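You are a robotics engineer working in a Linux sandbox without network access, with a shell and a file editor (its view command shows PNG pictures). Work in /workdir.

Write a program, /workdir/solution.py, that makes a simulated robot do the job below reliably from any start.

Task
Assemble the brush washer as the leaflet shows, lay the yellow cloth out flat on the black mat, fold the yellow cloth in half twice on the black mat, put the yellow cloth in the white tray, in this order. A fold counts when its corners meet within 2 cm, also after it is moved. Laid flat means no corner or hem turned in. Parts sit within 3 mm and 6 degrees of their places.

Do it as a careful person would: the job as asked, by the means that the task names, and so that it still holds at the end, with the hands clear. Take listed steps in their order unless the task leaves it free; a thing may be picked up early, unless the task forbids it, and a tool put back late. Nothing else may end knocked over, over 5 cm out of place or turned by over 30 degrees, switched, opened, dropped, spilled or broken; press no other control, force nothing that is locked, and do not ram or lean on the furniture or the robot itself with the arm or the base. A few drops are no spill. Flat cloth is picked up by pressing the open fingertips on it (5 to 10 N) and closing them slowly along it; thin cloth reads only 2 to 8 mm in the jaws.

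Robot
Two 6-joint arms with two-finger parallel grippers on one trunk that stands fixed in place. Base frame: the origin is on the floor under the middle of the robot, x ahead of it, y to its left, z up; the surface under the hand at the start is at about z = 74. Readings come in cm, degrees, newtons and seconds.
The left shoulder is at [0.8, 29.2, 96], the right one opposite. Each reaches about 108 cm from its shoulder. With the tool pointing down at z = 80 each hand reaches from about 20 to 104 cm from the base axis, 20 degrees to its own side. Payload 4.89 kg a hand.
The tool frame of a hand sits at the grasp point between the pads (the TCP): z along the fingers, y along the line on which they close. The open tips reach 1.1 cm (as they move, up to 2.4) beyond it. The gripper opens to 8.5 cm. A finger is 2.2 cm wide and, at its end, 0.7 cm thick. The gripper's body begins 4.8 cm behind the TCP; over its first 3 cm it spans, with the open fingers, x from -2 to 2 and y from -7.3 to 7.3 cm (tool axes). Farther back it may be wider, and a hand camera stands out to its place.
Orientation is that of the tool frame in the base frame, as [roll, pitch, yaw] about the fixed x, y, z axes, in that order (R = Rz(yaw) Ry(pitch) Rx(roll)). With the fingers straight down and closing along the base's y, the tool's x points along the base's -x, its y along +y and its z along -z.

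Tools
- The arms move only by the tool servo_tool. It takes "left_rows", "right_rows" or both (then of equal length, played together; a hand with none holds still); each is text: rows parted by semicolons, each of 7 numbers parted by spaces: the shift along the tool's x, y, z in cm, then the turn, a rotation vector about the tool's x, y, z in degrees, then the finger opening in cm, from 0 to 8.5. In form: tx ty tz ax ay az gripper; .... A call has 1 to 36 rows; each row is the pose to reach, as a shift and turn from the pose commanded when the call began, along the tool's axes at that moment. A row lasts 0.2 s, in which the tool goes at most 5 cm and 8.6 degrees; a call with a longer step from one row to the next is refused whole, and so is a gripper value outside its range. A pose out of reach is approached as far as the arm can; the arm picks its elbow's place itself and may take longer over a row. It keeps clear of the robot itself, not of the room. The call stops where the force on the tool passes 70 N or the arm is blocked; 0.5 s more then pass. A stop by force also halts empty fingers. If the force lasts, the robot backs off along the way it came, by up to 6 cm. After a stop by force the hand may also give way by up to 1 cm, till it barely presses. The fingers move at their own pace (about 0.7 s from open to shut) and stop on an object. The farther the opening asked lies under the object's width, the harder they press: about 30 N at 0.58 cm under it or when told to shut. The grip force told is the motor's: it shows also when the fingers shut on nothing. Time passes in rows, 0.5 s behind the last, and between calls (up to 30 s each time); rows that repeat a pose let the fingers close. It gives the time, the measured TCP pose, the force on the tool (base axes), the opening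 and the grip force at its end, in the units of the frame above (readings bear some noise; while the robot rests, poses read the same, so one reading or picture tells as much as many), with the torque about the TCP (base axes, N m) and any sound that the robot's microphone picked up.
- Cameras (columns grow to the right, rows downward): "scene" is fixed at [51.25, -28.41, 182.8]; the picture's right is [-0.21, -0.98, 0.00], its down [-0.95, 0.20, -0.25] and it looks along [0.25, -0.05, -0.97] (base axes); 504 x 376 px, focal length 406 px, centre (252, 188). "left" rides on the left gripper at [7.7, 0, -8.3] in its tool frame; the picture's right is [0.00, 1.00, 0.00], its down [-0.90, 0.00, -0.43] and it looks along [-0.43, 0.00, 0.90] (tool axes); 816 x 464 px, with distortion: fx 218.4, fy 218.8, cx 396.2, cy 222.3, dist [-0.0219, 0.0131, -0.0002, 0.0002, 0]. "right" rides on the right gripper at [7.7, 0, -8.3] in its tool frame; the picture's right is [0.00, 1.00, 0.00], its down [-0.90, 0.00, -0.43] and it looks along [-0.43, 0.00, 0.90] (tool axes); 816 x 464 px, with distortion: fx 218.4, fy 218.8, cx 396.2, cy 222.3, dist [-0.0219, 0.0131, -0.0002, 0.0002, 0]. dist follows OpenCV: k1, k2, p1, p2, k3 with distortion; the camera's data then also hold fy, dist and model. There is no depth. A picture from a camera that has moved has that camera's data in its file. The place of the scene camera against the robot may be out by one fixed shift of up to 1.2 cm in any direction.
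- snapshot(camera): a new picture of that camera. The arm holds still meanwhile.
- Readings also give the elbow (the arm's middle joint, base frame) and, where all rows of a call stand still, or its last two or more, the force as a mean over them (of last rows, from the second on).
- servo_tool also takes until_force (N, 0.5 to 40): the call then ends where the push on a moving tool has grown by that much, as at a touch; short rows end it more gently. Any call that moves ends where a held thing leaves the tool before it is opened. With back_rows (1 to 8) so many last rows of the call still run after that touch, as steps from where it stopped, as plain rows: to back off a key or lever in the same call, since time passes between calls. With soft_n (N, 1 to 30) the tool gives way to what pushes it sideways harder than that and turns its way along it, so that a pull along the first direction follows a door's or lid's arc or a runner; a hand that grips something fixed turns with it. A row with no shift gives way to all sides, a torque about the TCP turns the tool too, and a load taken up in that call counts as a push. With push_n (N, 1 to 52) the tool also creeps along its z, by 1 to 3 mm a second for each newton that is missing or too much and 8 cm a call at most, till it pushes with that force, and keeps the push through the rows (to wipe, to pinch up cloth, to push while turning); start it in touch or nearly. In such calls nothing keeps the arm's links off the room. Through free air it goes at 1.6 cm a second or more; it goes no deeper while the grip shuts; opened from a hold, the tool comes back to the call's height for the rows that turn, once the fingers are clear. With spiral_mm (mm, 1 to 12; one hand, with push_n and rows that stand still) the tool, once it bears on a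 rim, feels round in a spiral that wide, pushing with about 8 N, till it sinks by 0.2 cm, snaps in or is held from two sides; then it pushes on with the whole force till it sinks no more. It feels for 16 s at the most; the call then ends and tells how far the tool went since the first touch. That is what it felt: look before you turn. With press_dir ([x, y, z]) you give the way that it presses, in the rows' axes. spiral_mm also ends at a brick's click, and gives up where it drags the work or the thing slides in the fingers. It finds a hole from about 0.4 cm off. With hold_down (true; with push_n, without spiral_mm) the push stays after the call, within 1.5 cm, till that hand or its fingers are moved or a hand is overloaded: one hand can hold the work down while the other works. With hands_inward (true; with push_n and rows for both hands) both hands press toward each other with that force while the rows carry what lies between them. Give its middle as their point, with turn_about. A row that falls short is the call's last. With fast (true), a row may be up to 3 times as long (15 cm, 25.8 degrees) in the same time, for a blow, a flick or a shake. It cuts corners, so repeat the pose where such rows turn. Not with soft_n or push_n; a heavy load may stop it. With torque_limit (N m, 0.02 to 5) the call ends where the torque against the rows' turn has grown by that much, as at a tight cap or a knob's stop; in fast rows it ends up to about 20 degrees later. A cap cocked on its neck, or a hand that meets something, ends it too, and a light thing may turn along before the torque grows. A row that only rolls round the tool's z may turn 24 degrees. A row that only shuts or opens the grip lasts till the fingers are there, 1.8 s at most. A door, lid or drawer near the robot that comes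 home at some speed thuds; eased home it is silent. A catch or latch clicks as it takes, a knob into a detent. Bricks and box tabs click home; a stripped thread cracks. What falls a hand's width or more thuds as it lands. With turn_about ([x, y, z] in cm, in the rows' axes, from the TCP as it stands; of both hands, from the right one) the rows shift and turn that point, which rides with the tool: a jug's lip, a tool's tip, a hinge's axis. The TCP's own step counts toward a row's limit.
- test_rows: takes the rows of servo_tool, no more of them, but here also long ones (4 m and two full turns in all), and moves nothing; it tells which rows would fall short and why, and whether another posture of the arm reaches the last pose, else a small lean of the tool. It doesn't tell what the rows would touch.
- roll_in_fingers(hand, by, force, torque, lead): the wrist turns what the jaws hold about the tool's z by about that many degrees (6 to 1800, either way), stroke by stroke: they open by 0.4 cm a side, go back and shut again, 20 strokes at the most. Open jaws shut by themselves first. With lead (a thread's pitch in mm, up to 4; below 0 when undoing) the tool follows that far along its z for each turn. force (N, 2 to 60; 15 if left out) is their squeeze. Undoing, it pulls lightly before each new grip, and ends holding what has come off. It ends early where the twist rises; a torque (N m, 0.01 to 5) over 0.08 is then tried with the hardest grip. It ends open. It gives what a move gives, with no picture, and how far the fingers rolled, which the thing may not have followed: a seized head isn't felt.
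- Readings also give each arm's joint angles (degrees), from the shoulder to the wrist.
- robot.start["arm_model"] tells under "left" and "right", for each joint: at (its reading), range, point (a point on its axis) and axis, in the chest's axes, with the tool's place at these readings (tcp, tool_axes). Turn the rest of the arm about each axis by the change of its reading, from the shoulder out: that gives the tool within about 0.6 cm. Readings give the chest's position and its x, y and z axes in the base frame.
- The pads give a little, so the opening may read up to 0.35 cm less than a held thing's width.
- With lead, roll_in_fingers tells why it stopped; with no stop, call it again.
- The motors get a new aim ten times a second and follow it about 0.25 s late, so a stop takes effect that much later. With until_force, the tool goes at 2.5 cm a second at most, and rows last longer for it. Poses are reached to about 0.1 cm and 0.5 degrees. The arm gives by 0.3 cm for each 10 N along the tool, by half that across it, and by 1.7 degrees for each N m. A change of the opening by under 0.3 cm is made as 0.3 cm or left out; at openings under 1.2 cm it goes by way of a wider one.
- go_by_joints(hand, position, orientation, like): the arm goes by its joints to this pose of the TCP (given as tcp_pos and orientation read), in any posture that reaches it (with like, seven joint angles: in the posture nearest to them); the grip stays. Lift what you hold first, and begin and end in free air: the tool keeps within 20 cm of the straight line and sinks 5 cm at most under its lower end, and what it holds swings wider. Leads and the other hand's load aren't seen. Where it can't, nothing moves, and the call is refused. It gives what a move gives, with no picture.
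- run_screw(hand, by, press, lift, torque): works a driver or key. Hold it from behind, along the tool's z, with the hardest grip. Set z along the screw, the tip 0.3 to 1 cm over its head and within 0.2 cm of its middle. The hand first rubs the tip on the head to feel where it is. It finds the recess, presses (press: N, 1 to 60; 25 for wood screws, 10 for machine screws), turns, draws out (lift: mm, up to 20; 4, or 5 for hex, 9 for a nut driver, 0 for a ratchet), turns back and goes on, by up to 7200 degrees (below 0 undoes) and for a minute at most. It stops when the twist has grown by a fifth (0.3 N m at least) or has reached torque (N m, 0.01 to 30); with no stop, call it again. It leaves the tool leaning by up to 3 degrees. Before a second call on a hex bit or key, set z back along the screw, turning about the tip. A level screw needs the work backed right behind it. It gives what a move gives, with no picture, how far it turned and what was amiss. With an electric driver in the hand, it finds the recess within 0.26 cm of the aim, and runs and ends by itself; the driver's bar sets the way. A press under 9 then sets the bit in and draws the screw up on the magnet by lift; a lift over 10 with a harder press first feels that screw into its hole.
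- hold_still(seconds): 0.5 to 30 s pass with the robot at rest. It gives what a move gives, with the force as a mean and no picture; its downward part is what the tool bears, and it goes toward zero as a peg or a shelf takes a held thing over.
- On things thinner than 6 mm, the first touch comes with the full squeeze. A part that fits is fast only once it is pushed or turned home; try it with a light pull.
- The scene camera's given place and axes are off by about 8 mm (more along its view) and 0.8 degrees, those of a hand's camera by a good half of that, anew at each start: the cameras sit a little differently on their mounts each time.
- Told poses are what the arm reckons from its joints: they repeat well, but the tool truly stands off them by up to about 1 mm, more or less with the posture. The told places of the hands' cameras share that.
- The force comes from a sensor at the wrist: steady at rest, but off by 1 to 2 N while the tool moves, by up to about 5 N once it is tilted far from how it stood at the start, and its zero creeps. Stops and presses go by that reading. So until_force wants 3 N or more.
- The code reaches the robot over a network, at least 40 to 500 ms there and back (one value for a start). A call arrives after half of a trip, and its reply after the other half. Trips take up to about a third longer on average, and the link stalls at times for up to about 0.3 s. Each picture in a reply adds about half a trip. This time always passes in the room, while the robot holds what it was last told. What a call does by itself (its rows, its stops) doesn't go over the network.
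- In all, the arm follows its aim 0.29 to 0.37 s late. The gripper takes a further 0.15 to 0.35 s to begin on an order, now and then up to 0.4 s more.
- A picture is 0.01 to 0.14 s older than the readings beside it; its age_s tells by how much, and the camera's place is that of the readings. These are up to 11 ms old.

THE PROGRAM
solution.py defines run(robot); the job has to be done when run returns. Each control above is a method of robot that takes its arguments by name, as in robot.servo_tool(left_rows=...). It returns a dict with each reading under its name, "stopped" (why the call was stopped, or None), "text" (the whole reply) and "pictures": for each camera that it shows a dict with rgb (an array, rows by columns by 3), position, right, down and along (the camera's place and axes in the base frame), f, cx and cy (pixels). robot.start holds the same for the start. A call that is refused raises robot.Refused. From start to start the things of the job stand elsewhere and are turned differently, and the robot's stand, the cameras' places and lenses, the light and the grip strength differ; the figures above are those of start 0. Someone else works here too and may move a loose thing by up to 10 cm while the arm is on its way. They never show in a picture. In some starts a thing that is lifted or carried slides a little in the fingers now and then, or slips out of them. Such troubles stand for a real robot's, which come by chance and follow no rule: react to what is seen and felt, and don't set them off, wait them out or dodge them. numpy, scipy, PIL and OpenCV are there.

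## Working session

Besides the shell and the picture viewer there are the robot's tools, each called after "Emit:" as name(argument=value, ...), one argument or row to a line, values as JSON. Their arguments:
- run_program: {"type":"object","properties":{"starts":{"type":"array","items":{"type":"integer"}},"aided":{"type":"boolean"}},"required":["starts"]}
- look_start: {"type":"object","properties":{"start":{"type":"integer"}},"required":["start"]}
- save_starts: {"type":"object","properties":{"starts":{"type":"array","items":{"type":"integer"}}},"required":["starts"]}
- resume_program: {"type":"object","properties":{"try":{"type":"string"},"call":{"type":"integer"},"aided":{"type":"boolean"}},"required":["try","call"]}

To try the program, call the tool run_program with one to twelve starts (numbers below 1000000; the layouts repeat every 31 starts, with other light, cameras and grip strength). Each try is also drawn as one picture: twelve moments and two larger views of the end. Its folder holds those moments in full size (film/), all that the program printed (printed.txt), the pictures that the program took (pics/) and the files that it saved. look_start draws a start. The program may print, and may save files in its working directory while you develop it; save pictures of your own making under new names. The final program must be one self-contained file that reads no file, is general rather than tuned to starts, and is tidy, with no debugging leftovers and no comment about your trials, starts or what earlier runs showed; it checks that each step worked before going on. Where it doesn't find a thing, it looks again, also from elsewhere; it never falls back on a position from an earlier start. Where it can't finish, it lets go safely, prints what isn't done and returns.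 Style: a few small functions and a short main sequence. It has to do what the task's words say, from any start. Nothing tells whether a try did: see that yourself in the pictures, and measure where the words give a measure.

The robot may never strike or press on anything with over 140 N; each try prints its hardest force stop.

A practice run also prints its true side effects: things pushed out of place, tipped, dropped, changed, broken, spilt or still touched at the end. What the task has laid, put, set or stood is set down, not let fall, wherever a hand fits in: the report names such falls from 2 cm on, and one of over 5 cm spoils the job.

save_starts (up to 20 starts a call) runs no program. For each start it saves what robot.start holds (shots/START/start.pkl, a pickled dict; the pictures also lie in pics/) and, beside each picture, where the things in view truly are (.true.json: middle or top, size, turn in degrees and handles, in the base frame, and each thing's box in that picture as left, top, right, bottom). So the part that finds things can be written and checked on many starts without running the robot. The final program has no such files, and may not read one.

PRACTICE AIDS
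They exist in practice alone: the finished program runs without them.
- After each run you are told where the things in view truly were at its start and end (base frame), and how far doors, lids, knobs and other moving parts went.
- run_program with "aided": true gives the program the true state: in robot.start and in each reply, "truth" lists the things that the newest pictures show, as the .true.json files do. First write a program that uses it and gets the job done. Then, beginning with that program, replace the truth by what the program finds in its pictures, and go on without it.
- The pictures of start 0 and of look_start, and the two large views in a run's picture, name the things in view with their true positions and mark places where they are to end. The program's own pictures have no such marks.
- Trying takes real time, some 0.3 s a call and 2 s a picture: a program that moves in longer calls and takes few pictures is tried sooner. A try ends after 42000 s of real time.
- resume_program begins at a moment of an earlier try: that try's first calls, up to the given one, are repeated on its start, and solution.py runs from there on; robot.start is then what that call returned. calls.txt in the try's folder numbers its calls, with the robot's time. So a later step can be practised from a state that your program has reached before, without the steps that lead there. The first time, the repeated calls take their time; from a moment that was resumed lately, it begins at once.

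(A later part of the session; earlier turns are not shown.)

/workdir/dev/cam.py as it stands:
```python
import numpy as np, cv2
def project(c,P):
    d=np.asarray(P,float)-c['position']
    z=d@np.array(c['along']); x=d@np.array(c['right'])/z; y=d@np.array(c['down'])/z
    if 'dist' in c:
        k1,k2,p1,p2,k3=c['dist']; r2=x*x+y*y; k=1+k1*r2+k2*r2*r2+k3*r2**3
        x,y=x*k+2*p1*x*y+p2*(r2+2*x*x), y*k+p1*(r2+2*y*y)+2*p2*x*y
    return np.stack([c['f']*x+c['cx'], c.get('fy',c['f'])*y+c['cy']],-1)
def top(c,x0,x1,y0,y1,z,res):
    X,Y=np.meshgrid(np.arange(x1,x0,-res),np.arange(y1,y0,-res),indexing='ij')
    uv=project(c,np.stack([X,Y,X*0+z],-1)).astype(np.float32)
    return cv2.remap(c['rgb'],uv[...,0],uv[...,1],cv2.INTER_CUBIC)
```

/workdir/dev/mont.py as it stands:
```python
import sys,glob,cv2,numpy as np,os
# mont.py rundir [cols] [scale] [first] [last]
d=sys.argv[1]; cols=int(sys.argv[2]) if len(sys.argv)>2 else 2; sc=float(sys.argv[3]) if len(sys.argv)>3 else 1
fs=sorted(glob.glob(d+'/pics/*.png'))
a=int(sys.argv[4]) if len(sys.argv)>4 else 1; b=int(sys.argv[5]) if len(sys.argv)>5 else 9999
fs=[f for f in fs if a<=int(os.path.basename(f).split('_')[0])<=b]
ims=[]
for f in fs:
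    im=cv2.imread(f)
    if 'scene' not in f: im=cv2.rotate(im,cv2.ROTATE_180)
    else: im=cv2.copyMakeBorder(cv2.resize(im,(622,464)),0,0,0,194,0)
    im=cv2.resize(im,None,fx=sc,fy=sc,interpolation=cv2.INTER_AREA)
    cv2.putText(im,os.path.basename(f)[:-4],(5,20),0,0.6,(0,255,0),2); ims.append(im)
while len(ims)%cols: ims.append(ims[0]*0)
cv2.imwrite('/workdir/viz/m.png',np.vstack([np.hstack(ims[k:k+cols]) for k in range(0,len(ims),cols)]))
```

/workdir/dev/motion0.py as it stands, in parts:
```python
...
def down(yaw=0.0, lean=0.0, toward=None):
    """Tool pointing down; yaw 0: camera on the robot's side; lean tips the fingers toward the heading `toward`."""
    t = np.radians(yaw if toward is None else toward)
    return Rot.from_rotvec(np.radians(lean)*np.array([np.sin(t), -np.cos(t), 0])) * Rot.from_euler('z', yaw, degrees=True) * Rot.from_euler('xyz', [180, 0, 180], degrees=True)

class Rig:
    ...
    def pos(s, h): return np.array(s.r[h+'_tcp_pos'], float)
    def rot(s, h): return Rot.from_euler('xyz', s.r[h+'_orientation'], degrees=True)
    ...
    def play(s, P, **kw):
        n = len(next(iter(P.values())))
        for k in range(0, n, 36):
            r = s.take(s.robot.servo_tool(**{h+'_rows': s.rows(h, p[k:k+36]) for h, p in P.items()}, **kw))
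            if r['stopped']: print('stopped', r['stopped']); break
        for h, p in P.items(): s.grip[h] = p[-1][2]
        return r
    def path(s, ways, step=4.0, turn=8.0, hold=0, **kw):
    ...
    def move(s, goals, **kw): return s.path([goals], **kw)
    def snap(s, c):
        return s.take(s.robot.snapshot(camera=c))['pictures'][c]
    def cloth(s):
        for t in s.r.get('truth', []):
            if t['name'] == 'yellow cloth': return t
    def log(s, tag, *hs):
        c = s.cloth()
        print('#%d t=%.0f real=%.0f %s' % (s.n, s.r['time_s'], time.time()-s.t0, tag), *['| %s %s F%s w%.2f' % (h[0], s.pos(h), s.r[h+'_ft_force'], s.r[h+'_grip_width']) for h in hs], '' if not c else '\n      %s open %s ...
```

View /workdir/viz/a.png

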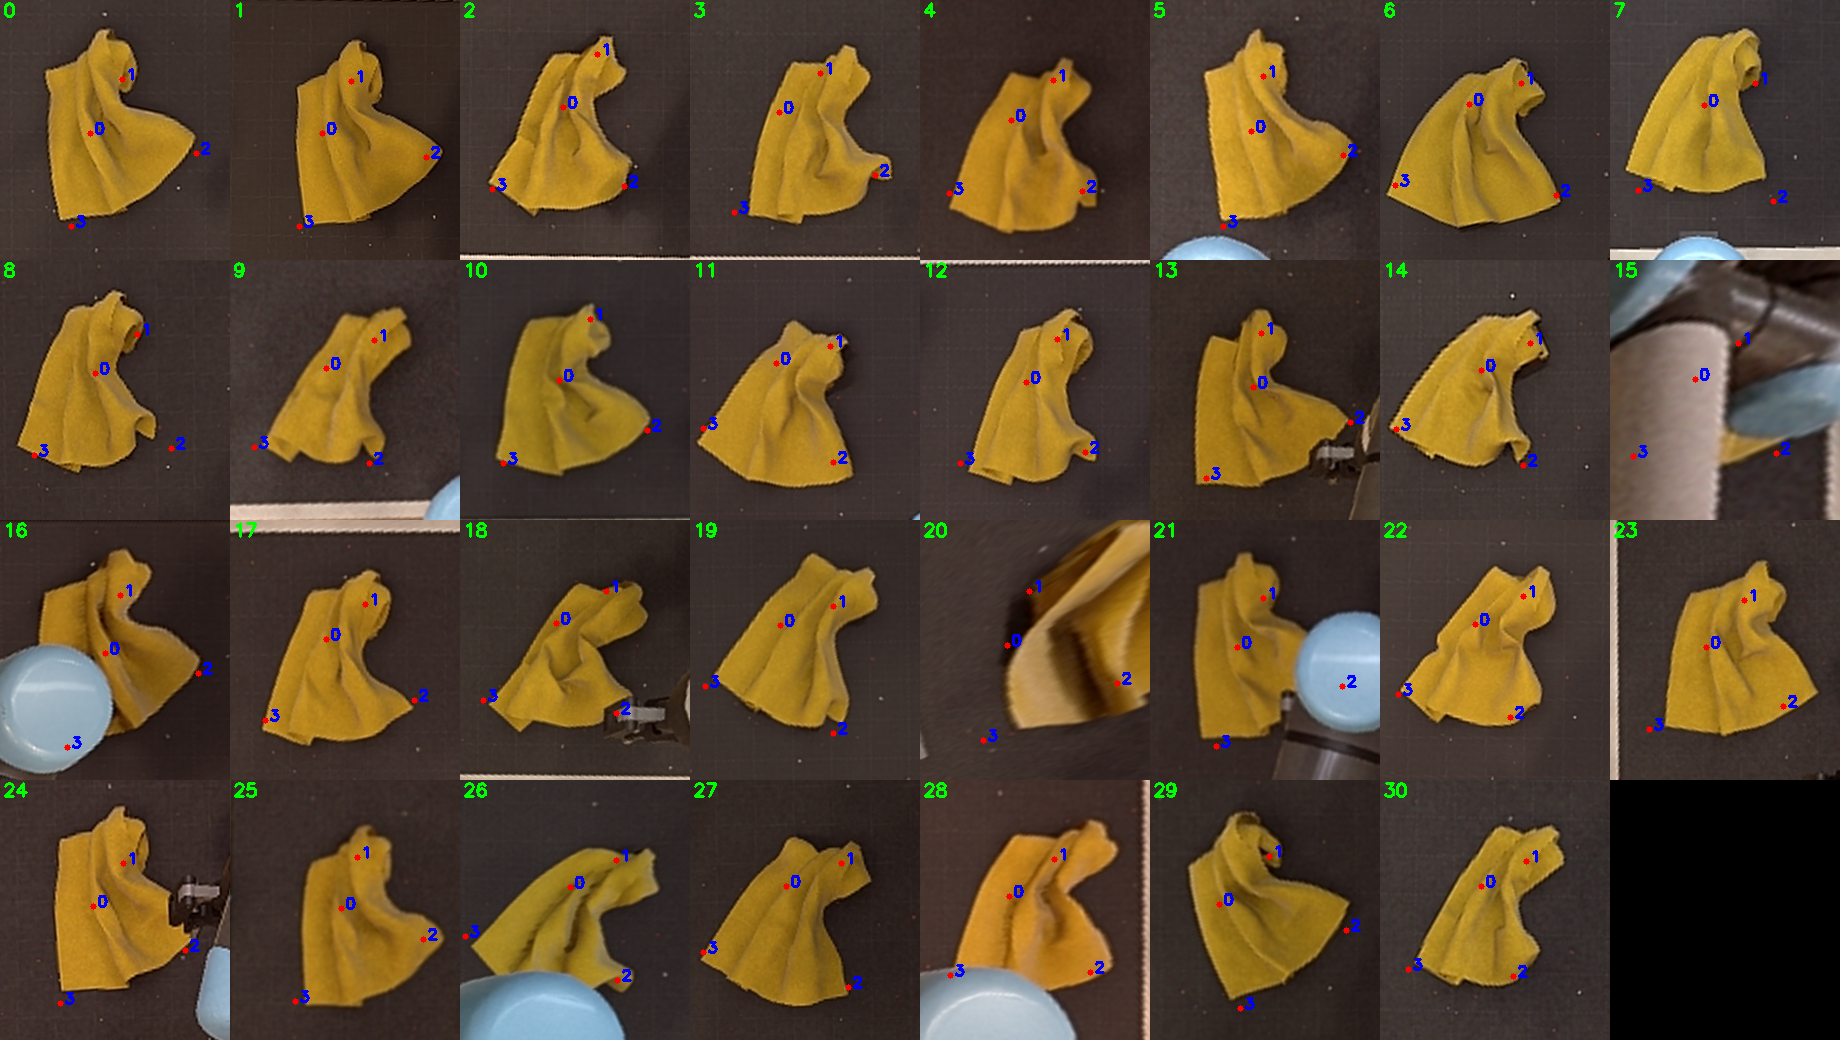

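```bash
cd /workdir; cat > dev/env.py <<'E'
import pickle,json,sys; sys.path.insert(0,'dev')
from cam import *
def load(f):
    c=json.load(open(f+'.json')); c['rgb']=cv2.imread(f+'.png'); c['position']=np.array(c['position']); return c
def ray(c,u,v):
    K=np.array([[c['f'],0,c['cx']],[0,c.get('fy',c['f']),c['cy']],[0,0,1]])
    x,y=cv2.undistortPoints(np.array([[[u,v]]],float),K,np.array(c.get('dist',[0]*5),float))[0,0]
    d=np.array(c['along'])+x*np.array(c['right'])+y*np.array(c['down']); return d/np.linalg.norm(d)
def tri(obs):
    A=0;b=0
    for c,u,v in obs:
        d=ray(c,u,v); M=np.eye(3)-np.outer(d,d); A=A+M;b=b+M@c['position']
    return np.linalg.solve(A,b)
def onz(c,u,v,z):
    d=ray(c,u,v); return c['position']+d*(z-c['position'][2])/d[2]
if __name__=='__main__':
    np.set_printoptions(precision=1,suppress=True)
    d='runs/003_start0/pics/'; L=lambda k:load(d+f'{k:03d}_left'); F=lambda k,u,v:(L(k),815-u,463-v)
    print('cabinet far corner',tri([F(2,326,228),F(4,1130-816,247),F(7,281,712-464),F(11,273,1140-928)]))
    print('cabinet near corner',tri([F(2,192,405),F(18,292,172),F(21,950-816,158),F(23,85,708-464)]))
    print('leaflet top left',tri([F(2,358,159),F(4,1169-816,150),F(9,1151-816,525-464)]))
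    print('leaflet top right',tri([F(4,1427-816,150),F(7,563,613-464)]))
    print('leaflet bottom',onz(*F(2,371,314),74),onz(*F(2,564,288),74))
    print('table near left',onz(*F(25,908-816,855-464),74),'far right',onz(*F(2,672,244),74))
    c=load('start0/pics/000_right'); print('table near right',onz(c,167,183,74), onz(c,808,176,74))
    print('mat',onz(c,356,194,74.2),onz(c,602,192,74.2),onz(c,369,349,74.2))
    c=pickle.load(open('shots/0/start.pkl','rb'))['pictures']['scene']
    cv2.imwrite('viz/a.png',top(c,20,135,-110,50,74,0.15)[:,:,::-1])
E
python3 dev/env.py
```

```text
cabinet far corner [125.8  18.9  79.4]
cabinet near corner [81.4 16.4 80.5]
leaflet top left [112.8   3.8 100.3]
leaflet top right [117.9 -35.5 100.3]
leaflet bottom [98.7  1.3 74. ] [106.3 -40.7  74. ]
table near left [56.3 17.8 74. ] far right [126.3 -85.   74. ]
table near right [ 57.3 -84.5  74. ] [56.8 15.7 74. ]
mat [ 59.2 -53.5  74.2] [ 58.9 -12.6  74.2] [ 98.9 -53.5  74.2]
```

```bash
cd /workdir; cat >> dev/motion0.py <<'E'

SHOULDER = {'left': np.array([6., 42., 96.]), 'right': np.array([6., -42., 96.])}
def arm(h, p, R):
    z = R.apply([0, 0, 1]); W = np.array(p) - 24.2*z; d = W - SHOULDER[h]
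    a = np.arctan2(d[1], d[0]) + (1 if h == 'left' else -1)*np.arcsin(13.4/np.hypot(*d[:2]))
    n = np.array([-np.sin(a), np.cos(a), 0]); d5 = np.cross(z, n); d5 /= np.linalg.norm(d5)
    e = d - 10*d5; x = R.apply([1, 0, 0])
    return np.hypot(e @ [np.cos(a), np.sin(a), 0], e[2]), np.degrees(np.arctan2(np.cross(x, -d5) @ z, -x @ d5))
def ext(w): return 2.4 - 5.7*(0.9945 - np.sqrt(1 - ((w/2 - 0.6)/5.7)**2))
def tip(p, R, w=0):
    """TCP for the fingertips' lowest edge at p"""
    x = R.apply([1, 0, 0]); return np.array(p) - R.apply([0, 0, ext(w)]) + [0, 0, 1.1*abs(x[2])]
def leaned(h, p, yaw, toward=None, lim=80.5):
    for l in range(0, 70, 2):
        for s in (1, -1):
            R = down(yaw, s*l, toward)
            if arm(h, tip(p, R), R)[0] < lim: return R, s*l
    raise RuntimeError('reach %s %s' % (h, p))
def unit(a): return np.array([np.cos(np.radians(a)), np.sin(np.radians(a)), 0])
def head(v): return np.degrees(np.arctan2(v[1], v[0]))
E
cat dev/motion0.py > solution.py; cat >> solution.py <<'E'

def run(robot):
    g = Rig(robot); L, Rr = 'left', 'right'; B = (L, Rr)
    mat = [t for t in g.r['truth'] if t['name']=='black mat'][0]['top']; Z=74.2
    g.move({Rr: ([82,-35,95], down(0,-10),4)}, hold=1); g.snap(Rr)
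    C = np.array(g.cloth()['own_corners']); cl, cr = C[3], C[2]
    e = cl - cr; e[2]=0; e/=np.linalg.norm(e); hin = head(e)-90
    P = {L: cl + unit(hin)*1.3 - e*1.2, Rr: cr + unit(hin)*1.3 + e*1.2}
    R = {}
    for h, yaw in ((L, hin-90), (Rr, hin+90)):
        P[h][2] = Z+0.4; R[h], l = leaned(h, P[h], yaw); print(h, P[h], yaw, l, arm(h, tip(P[h],R[h]), R[h]))
    g.path([{h: (tip(P[h]+[0,0,12], R[h]), R[h], 4) for h in B}, {h: (tip(P[h]+[0,0,0.3], R[h],4), R[h], 4) for h in B}]); g.log('above', *B)
    g.snap(L); g.snap(Rr)
    r=g.play({h: [(g.pos(h), g.rot(h), w) for w in [4,4,4,4,4,3.2,2.4,1.6,0,0,0]] for h in B}, push_n=7); g.log('pinch', *B); print(r['left_grasp_force'], r['right_grasp_force'])
    g.snap(L); g.snap(Rr)
    yl = mat[1]+21-3.5; xn = mat[0]-20+3.5
    def pose(x, z, span, lean):
        Rl = down(-90, lean, -35); Rq = down(90, 0)
        return {L: (tip([x, yl-(27-span)/2, z], Rl), Rl, 0), Rr: (tip([x, yl-27+(27-span)/2, z], Rq), Rq, 0)}
    r=g.path([{h: (g.pos(h)+[0,0,6], None, 0) for h in B}, pose(70, 108, 20, 25)], step=3); g.log('lift', *B); print(r['left_grasp_force'], r['right_grasp_force'])
    for span in (24, 26, 27, 28):
        r=g.move(pose(70,108,span,25), step=1, hold=3); g.log('span %s'%span, *B); print(r['left_mean force'], r['right_mean force'])
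    g.snap(L); g.snap('scene')
    def far(x, z, ll, lr):
        Rl = down(-90, ll, -35); Rq = down(90, lr, 0)
        o = {L: (tip([x, yl, z], Rl), Rl, 0), Rr: (tip([x, yl-27, z], Rq), Rq, 0)}
        print([arm(h, *o[h][:2]) for h in B]); return o
    g.move(far(xn+31, Z+30, 55, 20), step=3, hold=4); g.log('far', *B)
    g.path([far(xn+27, Z+26, 45, 10), far(xn+14, Z+12, 15, 0), far(xn+3, Z+2, 0, 0), far(xn, Z+0.4, 0, 0)], step=2); g.log('laid', *B)
    g.snap(L); g.snap(Rr)
    g.play({h: [(g.pos(h), g.rot(h), w) for w in [2,4]] for h in B}); g.log('open', *B)
    g.path([{h: (g.pos(h)+[0,0,6], None) for h in B}, {L: ([60,10,100], down(-30)), Rr: ([78,-30,97], down(0,-15), 8.5)}]); g.log('end', *B); g.snap(Rr); g.snap('scene')
E
```

```text
(no output)
```

Emit:
run_program(
  starts=[0,3,9,22],
  aided=true,
)

```text
start 0: the program ran to its end; ended at 44 s after 23 calls; force stops 0; side effects: none; picture: runs/005_start0/film.png
truly, at the start (base frame, cm): brush washer base middle [78.7, 6.7, 75.1], turned 68.0 degrees; rinsing tank middle [74.6, -7.5, 76.2], turned -132.0 degrees; scrubbing plate middle [91.3, -5.1, 76.9], turned 149.0 degrees; notched brush rest middle [67.1, -7.3, 76.0], turned -28.0 degrees; yellow cloth middle [80.0, -34.7, 75.9], its own corners [[78.6, -31.5, 74.5], [85.7, -35.6, 74.3], [76.1, -45.2, 74.3], [66.5, -29.0, 74.3]], 32% lying open; black mat top [78.8, -32.7, 74.2], turned -90.0 degrees; white tray top [79.1, -68.6, 74.4], turned -78.0 degrees; white tray middle [79.1, -68.6, 75.0], turned -78.0 degrees
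truly, at the end (base frame, cm): brush washer base middle [78.7, 6.7, 75.1], turned 68.0 degrees; rinsing tank middle [74.6, -7.5, 76.2], turned -132.0 degrees; scrubbing plate middle [91.3, -5.1, 76.9], turned 149.0 degrees; notched brush rest middle [67.1, -7.3, 76.0], turned -28.0 degrees; yellow cloth middle [73.8, -31.8, 74.7], its own corners [[88.2, -18.0, 74.3], [87.1, -44.2, 74.3], [59.8, -45.5, 75.0], [60.4, -19.0, 74.3]], 82% lying open; black mat top [78.8, -32.7, 74.2], turned -90.0 degrees; white tray top [79.1, -68.6, 74.4], turned -78.0 degrees; brush washer leaflet middle [111.7, -18.1, 87.3], turned -80.0 degrees; white tray middle [79.1, -68.6, 75.0], turned -78.0 degrees
0.37] [0.06, 5.5, -0.03]
#11 t=24 real=266 span 26 | l [ 68.96 -15.71 110.53] F[-0.3, -19.9, -0.9] w0.25 | r [ 69.97 -41.18 110.4 ] F[0.3, 21.2, 0.9] w0.25 
      [[69.0, -19.3, 82.1], [73.1, -42.3, 84.3], [69.3, -43.4, 110.3], [69.7, -15.0, 108.4]] open 0.12 top 110.3
[-0.16, -19.57, -0.76] [-0.02, 20.7, 0.59]
#12 t=26 real=288 span 27 | l [ 69.05 -15.15 110.44] F[-0.5, -34.4, -0.5] w0.21 | r [ 70.01 -41.68 110.42] F[-0.7, 35.3, 0.6] w0.25 
      [[68.6, -18.9, 81.9], [73.5, -42.1, 84.0], [69.4, -44.3, 110.1], [69.8, -14.8, 108.2]] open 0.09 top 110.1
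[-0.51, -34.17, -0.62] [-0.22, 35.19, 0.48]
#13 t=27 real=310 span 28 | l [ 69.08 -14.31 110.45] F[-0.2, -40.6, 0.7] w0.21 | r [ 70.02 -42.51 110.42] F[-0.5, 41.8, -0.2] w0.25 
      [[68.0, -18.6, 81.9], [73.4, -42.3, 83.8], [68.7, -46.1, 109.2], [69.9, -15.3, 108.2]] open 0.09 top 109.8
[-0.05, -40.49, 0.5] [-0.43, 41.37, 0.28]
[(np.float64(77.32446103113871), np.float64(-61.69707768549107)), (np.float64(73.91526602040894), np.float64(99.42014888200427))]
#16 t=31 real=354 far | l [ 91.57 -13.52 106.08] F[-1.5, -35.8, -0.6] w0.21 | r [ 92.47 -42.33 106.59] F[0.8, 38.0, 0.8] w0.25 
      [[93.5, -18.3, 78.5], [98.0, -41.9, 80.4], [92.8, -46.5, 104.9], [93.2, -15.1, 104.6]] open 0.12 top 106.1
[(np.float64(75.81953523167032), np.float64(-62.12198672040237)), (np.float64(73.50703924380711), np.float64(99.80310329988576))]
[(np.float64(74.25853374865092), np.float64(-59.57144927437583)), (np.float64(61.35610674081938), np.float64(101.15144054978184))]
[(np.float64(71.61786687113077), np.float64(-55.392764367630015)), (np.float64(48.248061456260444), np.float64(103.25306744910255))]
[(np.float64(69.32787678739304), np.float64(-54.156747444442914)), (np.float64(44.983972323825625), np.float64(103.97260538760224))]
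#17 t=36 real=415 laid | l [ 62.88 -15.2   77.37] F[-0.3, -29.0, -0.4] w0.15 | r [ 62.53 -43.26  77.01] F[3.4, 29.8, 5.7] w0.25 
      [[88.5, -18.4, 74.3], [86.9, -44.1, 74.3], [61.5, -47.1, 75.4], [62.8, -16.2, 74.6]] open 0.81 top 77.0
#20 t=40 real=454 open | l [ 62.79 -15.69  77.48] F[-0.3, 1.2, 0.9] w3.95 | r [ 62.46 -42.78  77.12] F[0.3, -0.2, 0.1] w4.05 
      [[88.2, -18.0, 74.3], [87.1, -44.2, 74.3], [61.3, -46.0, 74.6], [60.4, -19.0, 74.3]] open 0.81 top 76.9
#21 t=44 real=466 end | l [ 60.13  10.25 100.78] F[0.0, 1.1, -0.4] w3.95 | r [ 78.1  -30.52  95.96] F[0.3, -0.5, -0.7] w8.47 
      [[88.2, -18.0, 74.3], [87.1, -44.2, 74.3], [59.8, -45.5, 75.0], [60.4, -19.0, 74.3]] open 0.82 top 76.9

start 3: the program ran to its end; ended at 35 s after 23 calls; force stops 0; side effects: none; picture: runs/005_start3/film.png
truly, at the start (base frame, cm): brush washer base middle [79.3, -4.2, 75.1], turned 172.0 degrees; rinsing tank middle [77.7, 6.8, 76.2], turned 46.0 degrees; scrubbing plate middle [96.3, -2.1, 76.9], turned -111.0 degrees; notched brush rest middle [63.7, -6.1, 76.0], turned 18.0 degrees; yellow cloth middle [75.8, -39.8, 75.8], its own corners [[77.2, -36.4, 74.3], [82.3, -41.8, 74.3], [69.0, -48.9, 74.3], [64.2, -30.6, 74.3]], 29% lying open; black mat top [78.8, -32.7, 74.2], turned -90.0 degrees; white tray top [77.0, -70.5, 74.4], turned -90.0 degrees
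truly, at the end (base frame, cm): brush washer base middle [79.3, -4.2, 75.1], turned 172.0 degrees; rinsing tank middle [77.7, 6.8, 76.2], turned 46.0 degrees; scrubbing plate middle [96.3, -2.1, 76.9], turned -111.0 degrees; notched brush rest middle [63.7, -6.1, 76.0], turned 18.0 degrees; yellow cloth middle [75.6, -39.8, 75.8], its own corners [[77.2, -36.4, 74.3], [82.3, -41.8, 74.3], [69.0, -49.0, 74.3], [63.9, -30.6, 74.4]], 30% lying open; black mat top [78.8, -32.7, 74.2], turned -90.0 degrees; white tray top [77.0, -70.5, 74.4], turned -90.0 degrees; brush washer leaflet middle [113.8, -8.1, 87.3], turned -86.0 degrees
open 0.3 top 79.7
[-1.07, -0.45, 0.76] [-0.05, -0.2, -0.09]
#11 t=17 real=103 span 26 | l [ 69.2  -15.18 110.44] F[-0.7, -0.7, 1.0] w0.00 | r [ 70.01 -41.74 110.44] F[0.0, 0.2, 0.2] w0.00 
      [[77.2, -36.4, 74.3], [82.3, -41.8, 74.3], [69.0, -49.0, 74.3], [63.9, -30.6, 74.4]] open 0.3 top 79.7
[-0.84, -0.57, 0.77] [-0.02, 0.2, -0.04]
#12 t=18 real=108 span 27 | l [ 69.14 -14.58 110.4 ] F[-1.3, -0.3, 0.5] w0.00 | r [ 69.99 -42.17 110.34] F[-0.1, 0.1, -0.2] w0.00 
      [[77.2, -36.4, 74.3], [82.3, -41.8, 74.3], [69.0, -49.0, 74.3], [63.9, -30.6, 74.4]] open 0.3 top 79.7
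[-1.19, -0.38, 0.54] [-0.06, 0.2, -0.38]
#13 t=20 real=114 span 28 | l [ 69.18 -14.15 110.48] F[-1.4, -0.3, 0.8] w0.00 | r [ 70.03 -42.66 110.43] F[-0.1, 0.2, 0.4] w0.00 
      [[77.2, -36.4, 74.3], [82.3, -41.8, 74.3], [69.0, -49.0, 74.3], [63.9, -30.6, 74.4]] open 0.3 top 79.7
[-1.27, -0.29, 0.7] [-0.06, 0.35, 0.13]
[(np.float64(77.32446103113871), np.float64(-61.69707768549107)), (np.float64(73.91526602040894), np.float64(99.42014888200427))]
#16 t=23 real=130 far | l [ 91.68 -13.99 106.14] F[-1.3, -0.2, 1.2] w0.00 | r [ 92.46 -42.3  106.43] F[0.2, -0.4, -0.2] w0.00 
      [[77.2, -36.4, 74.3], [82.3, -41.8, 74.3], [69.0, -49.0, 74.3], [63.9, -30.6, 74.4]] open 0.3 top 79.7
[(np.float64(75.81953523167032), np.float64(-62.12198672040237)), (np.float64(73.50703924380711), np.float64(99.80310329988576))]
[(np.float64(74.25853374865092), np.float64(-59.57144927437583)), (np.float64(61.35610674081938), np.float64(101.15144054978184))]
[(np.float64(71.61786687113077), np.float64(-55.392764367630015)), (np.float64(48.248061456260444), np.float64(103.25306744910255))]
[(np.float64(69.32787678739304), np.float64(-54.156747444442914)), (np.float64(44.983972323825625), np.float64(103.97260538760224))]
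#17 t=28 real=151 laid | l [ 62.45 -15.36  76.98] F[0.0, -1.0, 0.7] w0.00 | r [ 62.27 -42.39  77.08] F[0.2, -0.1, -0.1] w0.00 
      [[77.2, -36.4, 74.3], [82.3, -41.8, 74.3], [69.0, -49.0, 74.3], [63.9, -30.6, 74.4]] open 0.3 top 79.7
#20 t=31 real=165 open | l [ 62.45 -15.36  76.98] F[0.0, -0.8, 0.9] w4.00 | r [ 62.27 -42.4   77.07] F[0.1, -0.1, -0.1] w4.00 
      [[77.2, -36.4, 74.3], [82.3, -41.8, 74.3], [69.0, -49.0, 74.3], [63.9, -30.6, 74.4]] open 0.3 top 79.7
#21 t=34 real=176 end | l [ 60.12   9.92 100.05] F[-0.3, -0.7, 0.2] w4.00 | r [ 77.98 -29.91  96.95] F[-0.4, 0.4, -0.2] w8.53 
      [[77.2, -36.4, 74.3], [82.3, -41.8, 74.3], [69.0, -49.0, 74.3], [63.9, -30.6, 74.4]] open 0.3 top 79.7

start 9: the program ran to its end; ended at 42 s after 23 calls; force stops 0; side effects: none; picture: runs/005_start9/film.png
truly, at the start (base frame, cm): brush washer base middle [77.4, -3.8, 75.1], turned -89.0 degrees; rinsing tank middle [91.3, 5.7, 76.2], turned -158.0 degrees; scrubbing plate middle [72.9, 11.0, 76.9], turned 62.0 degrees; notched brush rest middle [65.9, -4.3, 76.0], turned 7.0 degrees; yellow cloth middle [75.1, -29.2, 75.9], its own corners [[77.0, -26.8, 74.3], [80.6, -33.0, 74.3], [64.6, -32.3, 74.3], [66.7, -17.4, 74.5]], 26% lying open; black mat top [78.8, -32.7, 74.2], turned -90.0 degrees; white tray top [78.7, -66.9, 74.4], turned -91.0 degrees
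truly, at the end (base frame, cm): brush washer base middle [77.4, -3.8, 75.1], turned -89.0 degrees; rinsing tank middle [91.3, 5.7, 76.2], turned -158.0 degrees; scrubbing plate middle [72.9, 11.0, 76.9], turned 62.0 degrees; notched brush rest middle [65.9, -4.3, 76.0], turned 7.0 degrees; yellow cloth middle [73.6, -29.6, 74.4], its own corners [[88.4, -14.9, 74.6], [87.2, -43.9, 74.3], [62.6, -44.3, 74.3], [61.6, -15.1, 74.3]], 92% lying open; black mat top [78.8, -32.7, 74.2], turned -90.0 degrees; white tray top [78.7, -66.9, 74.4], turned -91.0 degrees; brush washer leaflet middle [111.3, -18.1, 87.3], turned -89.0 degrees; white tray middle [78.7, -66.9, 75.0], turned -91.0 degrees
0.84, -2.5, -1.24] [0.28, 2.17, -0.31]
#11 t=24 real=250 span 26 | l [ 69.21 -15.03 110.49] F[-0.6, -0.8, -1.3] w0.15 | r [ 69.98 -41.75 110.39] F[0.3, -0.1, -0.5] w0.24 
      [[69.4, -15.6, 81.4], [71.0, -43.4, 83.0], [69.9, -44.2, 108.0], [69.9, -14.9, 108.6]] open 0.11 top 109.3
[-0.78, -1.02, -1.16] [0.34, 0.41, -0.28]
#12 t=25 real=265 span 27 | l [ 69.12 -14.71 110.37] F[-0.8, -3.4, -0.7] w0.15 | r [ 69.96 -42.07 110.38] F[0.2, 2.6, -0.4] w0.24 
      [[68.6, -15.9, 81.3], [69.9, -43.7, 83.0], [69.8, -44.5, 108.0], [69.8, -14.6, 108.5]] open 0.1 top 109.5
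[-0.89, -3.23, -1.01] [0.19, 2.42, -0.25]
#13 t=27 real=282 span 28 | l [ 69.12 -14.37 110.48] F[-0.7, -9.9, -1.1] w0.15 | r [ 69.97 -42.5  110.39] F[0.3, 9.4, -0.6] w0.24 
      [[68.6, -15.8, 81.6], [69.9, -43.6, 82.9], [69.9, -44.9, 108.0], [69.8, -14.2, 108.6]] open 0.08 top 109.4
[-0.58, -9.48, -0.99] [0.36, 8.7, -0.53]
[(np.float64(77.32446103113871), np.float64(-61.69707768549107)), (np.float64(73.91526602040894), np.float64(99.42014888200427))]
#16 t=30 real=325 far | l [ 91.68 -13.83 106.06] F[-1.7, -7.5, -1.8] w0.15 | r [ 92.5  -42.4  106.48] F[0.6, 6.2, 0.0] w0.24 
      [[94.1, -15.9, 77.9], [94.9, -43.5, 79.2], [93.2, -44.8, 104.1], [93.1, -14.2, 104.7]] open 0.1 top 105.7
[(np.float64(75.81953523167032), np.float64(-62.12198672040237)), (np.float64(73.50703924380711), np.float64(99.80310329988576))]
[(np.float64(74.25853374865092), np.float64(-59.57144927437583)), (np.float64(61.35610674081938), np.float64(101.15144054978184))]
[(np.float64(71.61786687113077), np.float64(-55.392764367630015)), (np.float64(48.248061456260444), np.float64(103.25306744910255))]
[(np.float64(69.32787678739304), np.float64(-54.156747444442914)), (np.float64(44.983972323825625), np.float64(103.97260538760224))]
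#17 t=35 real=392 laid | l [ 62.35 -14.99  77.18] F[0.0, -5.1, 0.3] w0.15 | r [ 62.39 -42.17  77.11] F[1.9, 5.5, 2.1] w0.24 
      [[88.5, -14.9, 74.6], [87.2, -43.9, 74.3], [62.3, -44.6, 74.7], [62.3, -14.3, 75.3]] open 0.88 top 76.2
#20 t=38 real=423 open | l [ 62.33 -15.09  77.19] F[-1.0, 0.0, -0.2] w4.07 | r [ 62.37 -42.08  77.12] F[0.5, 0.0, -0.3] w4.05 
      [[88.4, -14.9, 74.6], [87.2, -43.9, 74.3], [62.5, -44.7, 74.3], [61.6, -15.1, 74.3]] open 0.9 top 75.9
#21 t=42 real=439 end | l [ 60.07   9.99 100.16] F[-0.3, 0.3, -0.2] w4.07 | r [ 78.07 -30.19  96.72] F[-0.2, -0.1, -0.5] w8.51 
      [[88.4, -14.9, 74.6], [87.2, -43.9, 74.3], [62.6, -44.3, 74.3], [61.6, -15.1, 74.3]] open 0.92 top 75.8

start 22: the program crashed; ended at 27 s after 10 calls; force stops 0; side effects: wiping cloth is still touched; picture: runs/005_start22/film.png
truly, at the start (base frame, cm): brush washer base middle [82.8, -0.9, 75.1], turned -155.0 degrees; rinsing tank middle [85.5, -12.8, 76.2], turned -91.0 degrees; scrubbing plate middle [69.6, 0.7, 76.9], turned 19.0 degrees; notched brush rest middle [93.9, -12.6, 76.0], turned 176.0 degrees; yellow cloth middle [80.5, -39.3, 75.9], its own corners [[82.9, -36.7, 74.3], [86.6, -42.9, 74.3], [70.8, -41.3, 74.3], [73.8, -26.7, 74.5]], 29% lying open; black mat top [78.8, -37.7, 74.2], turned -90.0 degrees; white tray top [83.6, -74.7, 74.4], turned -86.0 degrees
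truly, at the end (base frame, cm): brush washer base middle [82.8, -0.9, 75.1], turned -155.0 degrees; rinsing tank middle [85.5, -12.8, 76.2], turned -91.0 degrees; scrubbing plate middle [69.6, 0.7, 76.9], turned 19.0 degrees; notched brush rest middle [93.9, -12.6, 76.0], turned 176.0 degrees; yellow cloth middle [69.9, -43.6, 93.5], its own corners [[72.0, -41.8, 75.4], [68.2, -48.0, 82.3], [67.0, -48.3, 105.5], [71.3, -34.5, 91.3]], 12% lying open; black mat top [78.8, -37.7, 74.2], turned -90.0 degrees; white tray top [83.6, -74.7, 74.4], turned -86.0 degrees
left [ 74.83 -28.14  74.6 ] -101.6114864238885 32 (np.float64(80.34963580590974), np.float64(-68.92055283898702))
right [ 72.31 -40.39  74.6 ] 78.3885135761115 0 (np.float64(55.212406678416365), np.float64(88.64879374580333))
#3 t=9 real=33 above | l [ 75.01 -26.97  77.39] F[-2.2, -0.4, -0.2] w4.00 | r [ 72.22 -40.32  77.16] F[-0.1, -0.2, 0.1] w4.00 
      [[82.9, -36.7, 74.3], [86.6, -42.9, 74.3], [70.8, -41.3, 74.3], [73.8, -26.7, 74.5]] open 0.29 top 80.2
#6 t=20 real=186 pinch | l [ 74.87 -27.67  76.7 ] F[-4.2, 3.3, 8.1] w0.20 | r [ 72.2  -40.28  76.71] F[-1.8, 0.0, 7.8] w0.25 
      [[83.0, -36.7, 74.3], [86.6, -42.8, 74.3], [71.8, -41.4, 74.3], [74.9, -27.2, 74.5]] open 0.28 top 80.3
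4.7 11.5
#9 t=25 real=257 lift | l [ 69.23 -23.23 109.93] F[-1.0, 0.4, -0.3] w0.20 | r [ 69.95 -43.83 110.04] F[0.5, 0.4, -0.9] w0.25 
      [[68.7, -26.6, 79.7], [71.2, -46.8, 81.9], [67.2, -47.6, 105.5], [69.9, -22.0, 108.1]] open 0.12 top 109.1
4.3 11.1
stopped stopped in row 4 (left hand): the held thing left the tool; the commanded pose is now the measured one
#10 t=27 real=278 span 24 | l [ 69.11 -21.14 110.44] F[-0.6, 1.0, -0.2] w0.00 | r [ 70.02 -45.74 110.43] F[-0.9, 0.6, -1.3] w0.25 
      [[69.9, -53.6, 76.9], [66.8, -54.0, 83.8], [67.2, -48.3, 105.5], [74.2, -41.7, 89.4]] open 0.12 top 109.5
Traceback (most recent call last):
  File "solution.py", line 99, in run
    r=g.move(pose(70,108,span,25), step=1, hold=3); g.log('span %s'%span, *B); print(r['left_mean force'], r['right_mean force'])
                                                                                     ~^^^^^^^^^^^^^^^^^^^
KeyError: 'left_mean force'
```

```bash
cd /workdir; ls -l --time-style=full-iso runs/*/printed.txt solution.py
```

```text
-rw-r--r-- 1 agent agent 2702 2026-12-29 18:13:42.328142274 +0000 runs/003_start0/printed.txt
-rw-r--r-- 1 agent agent 4529 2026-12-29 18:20:34.752123753 +0000 runs/004_start0/printed.txt
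-rw-r--r-- 1 agent agent 3710 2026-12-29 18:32:47.368090852 +0000 runs/005_start0/printed.txt
-rw-r--r-- 1 agent agent 1864 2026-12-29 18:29:34.696099504 +0000 runs/005_start22/printed.txt
-rw-r--r-- 1 agent agent 3784 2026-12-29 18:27:53.832104034 +0000 runs/005_start3/printed.txt
-rw-r--r-- 1 agent agent 3702 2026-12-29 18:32:19.872092086 +0000 runs/005_start9/printed.txt
-rw-r--r-- 1 agent agent 6533 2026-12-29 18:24:19.052113679 +0000 solution.py
```

```bash
cd /workdir; for s in 0 3 9; do head -14 runs/005_start$s/printed.txt | cut -c1-170; done; python3 dev/mont.py runs/005_start9 3 0.7; cp viz/m.png viz/a.png; python3 dev/mont.py runs/005_start3 2 0.7 6 14; cp viz/m.png viz/b.png;  python3 dev/mont.py runs/005_start0 3 0.7
```

```text
left [ 68.23 -29.37  74.6 ] -59.34933204294714 8 (np.float64(80.2362504691379), np.float64(-19.146443099023372))
right [ 76.61 -43.5   74.6 ] 120.65066795705286 0 (np.float64(59.567113162462995), np.float64(132.80934262079947))
#3 t=7 real=29 above | l [ 67.99 -29.15  77.31] F[-0.9, 1.2, -0.3] w4.05 | r [ 76.58 -43.46  77.13] F[0.8, 0.1, 0.0] w4.01 
      [[78.6, -31.5, 74.5], [85.7, -35.6, 74.3], [76.0, -45.5, 74.3], [66.5, -29.0, 74.3]] open 0.33 top 80.2
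#6 t=17 real=168 pinch | l [ 68.21 -29.23  76.75] F[0.3, 3.0, 7.0] w0.25 | r [ 76.68 -43.44  76.84] F[1.0, 1.7, 7.1] w0.44 
      [[78.3, -31.5, 74.5], [85.7, -35.6, 74.3], [77.3, -45.6, 75.4], [67.7, -28.5, 74.6]] open 0.31 top 79.9
30.1 4.3
#9 t=20 real=219 lift | l [ 69.21 -18.26 110.12] F[-0.6, 0.9, 0.3] w0.21 | r [ 70.01 -38.58 109.98] F[0.6, 0.0, -0.5] w0.25 
      [[72.5, -18.8, 81.4], [74.8, -37.4, 83.7], [69.2, -40.8, 109.9], [69.9, -17.6, 108.0]] open 0.16 top 109.9
29.6 29.6
#10 t=22 real=244 span 24 | l [ 69.07 -16.26 110.37] F[-1.0, -5.5, 0.3] w0.21 | r [ 69.96 -40.46 110.49] F[0.0, 5.9, 0.0] w0.25 
      [[68.2, -19.7, 81.9], [73.5, -41.7, 84.6], [69.2, -42.7, 110.4], [69.8, -15.5, 108.3]] open 0.12 top 110.4
[-0.91, -4.66, 0.37] [0.06, 5.5, -0.03]
#11 t=24 real=266 span 26 | l [ 68.96 -15.71 110.53] F[-0.3, -19.9, -0.9] w0.25 | r [ 69.97 -41.18 110.4 ] F[0.3, 21.2, 0.9] w0.25 
left [ 65.76 -31.43  74.6 ] -75.3026807204881 8 (np.float64(80.49405773709455), np.float64(-33.583607119274895))
right [ 69.95 -47.41  74.6 ] 104.6973192795119 0 (np.float64(53.022515099096275), np.float64(121.58321008061537))
#3 t=7 real=27 above | l [ 65.7  -31.13  77.26] F[-0.8, 0.0, -0.2] w4.00 | r [ 70.03 -47.33  77.11] F[0.3, -0.3, -0.1] w4.03 
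      [[77.2, -36.4, 74.3], [82.3, -41.8, 74.3], [69.0, -48.9, 74.3], [64.2, -30.6, 74.3]] open 0.29 top 79.7
stopped stopped in row 6 (right hand): the held thing left the tool; the commanded pose is now the measured one
#6 t=10 real=61 pinch | l [ 65.62 -31.27  76.72] F[-0.7, -0.2, 1.3] w3.01 | r [ 69.93 -47.37  76.5 ] F[-1.4, -0.4, 2.2] w3.19 
      [[77.2, -36.4, 74.3], [82.3, -41.8, 74.3], [69.1, -48.9, 74.3], [64.2, -30.7, 74.4]] open 0.3 top 79.7
0.1 0.4
#9 t=13 real=89 lift | l [ 69.24 -18.06 110.37] F[-1.6, -0.6, 0.9] w0.00 | r [ 70.02 -38.68 110.42] F[0.3, 0.2, 0.2] w0.00 
      [[77.2, -36.4, 74.3], [82.3, -41.8, 74.3], [69.0, -49.0, 74.3], [63.9, -30.6, 74.4]] open 0.3 top 79.7
23.5 23.0
#10 t=15 real=97 span 24 | l [ 69.17 -16.16 110.45] F[-0.9, -0.7, 0.8] w0.00 | r [ 70.   -40.72 110.35] F[-0.1, -0.4, -0.1] w0.00 
      [[77.2, -36.4, 74.3], [82.3, -41.8, 74.3], [69.0, -49.0, 74.3], [63.9, -30.6, 74.4]] open 0.3 top 79.7
[-1.07, -0.45, 0.76] [-0.05, -0.2, -0.09]
left [ 67.82 -18.77  74.6 ] -98.02240364732752 0 (np.float64(75.82359550482303), np.float64(-62.40557934898803))
right [ 66.05 -31.29  74.6 ] 81.97759635267248 0 (np.float64(49.78404098060065), np.float64(84.55827402707286))
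#3 t=7 real=29 above | l [ 67.83 -18.78  77.16] F[-0.1, 0.3, -0.3] w4.00 | r [ 66.16 -31.3   77.23] F[0.4, -0.7, 0.4] w4.05 
      [[77.0, -26.8, 74.3], [80.6, -33.0, 74.3], [64.7, -32.6, 74.3], [66.7, -17.4, 74.5]] open 0.26 top 79.4
#6 t=16 real=166 pinch | l [ 67.86 -18.87  76.75] F[-0.2, -2.2, 7.6] w0.53 | r [ 66.19 -31.39  76.78] F[2.4, 0.3, 6.2] w0.24 
      [[77.0, -26.7, 74.3], [80.5, -33.0, 74.3], [65.2, -33.7, 74.3], [67.9, -18.3, 74.9]] open 0.25 top 79.8
7.5 37.2
#9 t=20 real=213 lift | l [ 68.76 -19.58 110.08] F[0.3, -39.6, -1.5] w0.29 | r [ 70.   -37.37 110.1 ] F[-0.5, 38.9, -0.4] w0.24 
      [[69.2, -16.9, 81.5], [70.0, -37.7, 82.7], [69.9, -39.8, 107.7], [69.4, -19.5, 108.2]] open 0.14 top 109.2
37.8 37.7
#10 t=22 real=234 span 24 | l [ 69.46 -14.86 110.42] F[-0.9, -3.2, -1.3] w0.15 | r [ 70.18 -42.   110.4 ] F[0.2, 2.8, -0.2] w0.24 
      [[67.8, -15.8, 81.5], [70.3, -43.6, 82.9], [70.1, -44.5, 108.1], [70.1, -14.7, 108.5]] open 0.1 top 109.4
[-0.84, -2.5, -1.24] [0.28, 2.17, -0.31]
#11 t=24 real=250 span 26 | l [ 69.21 -15.03 110.49] F[-0.6, -0.8, -1.3] w0.15 | r [ 69.98 -41.75 110.39] F[0.3, -0.1, -0.5] w0.24 
```

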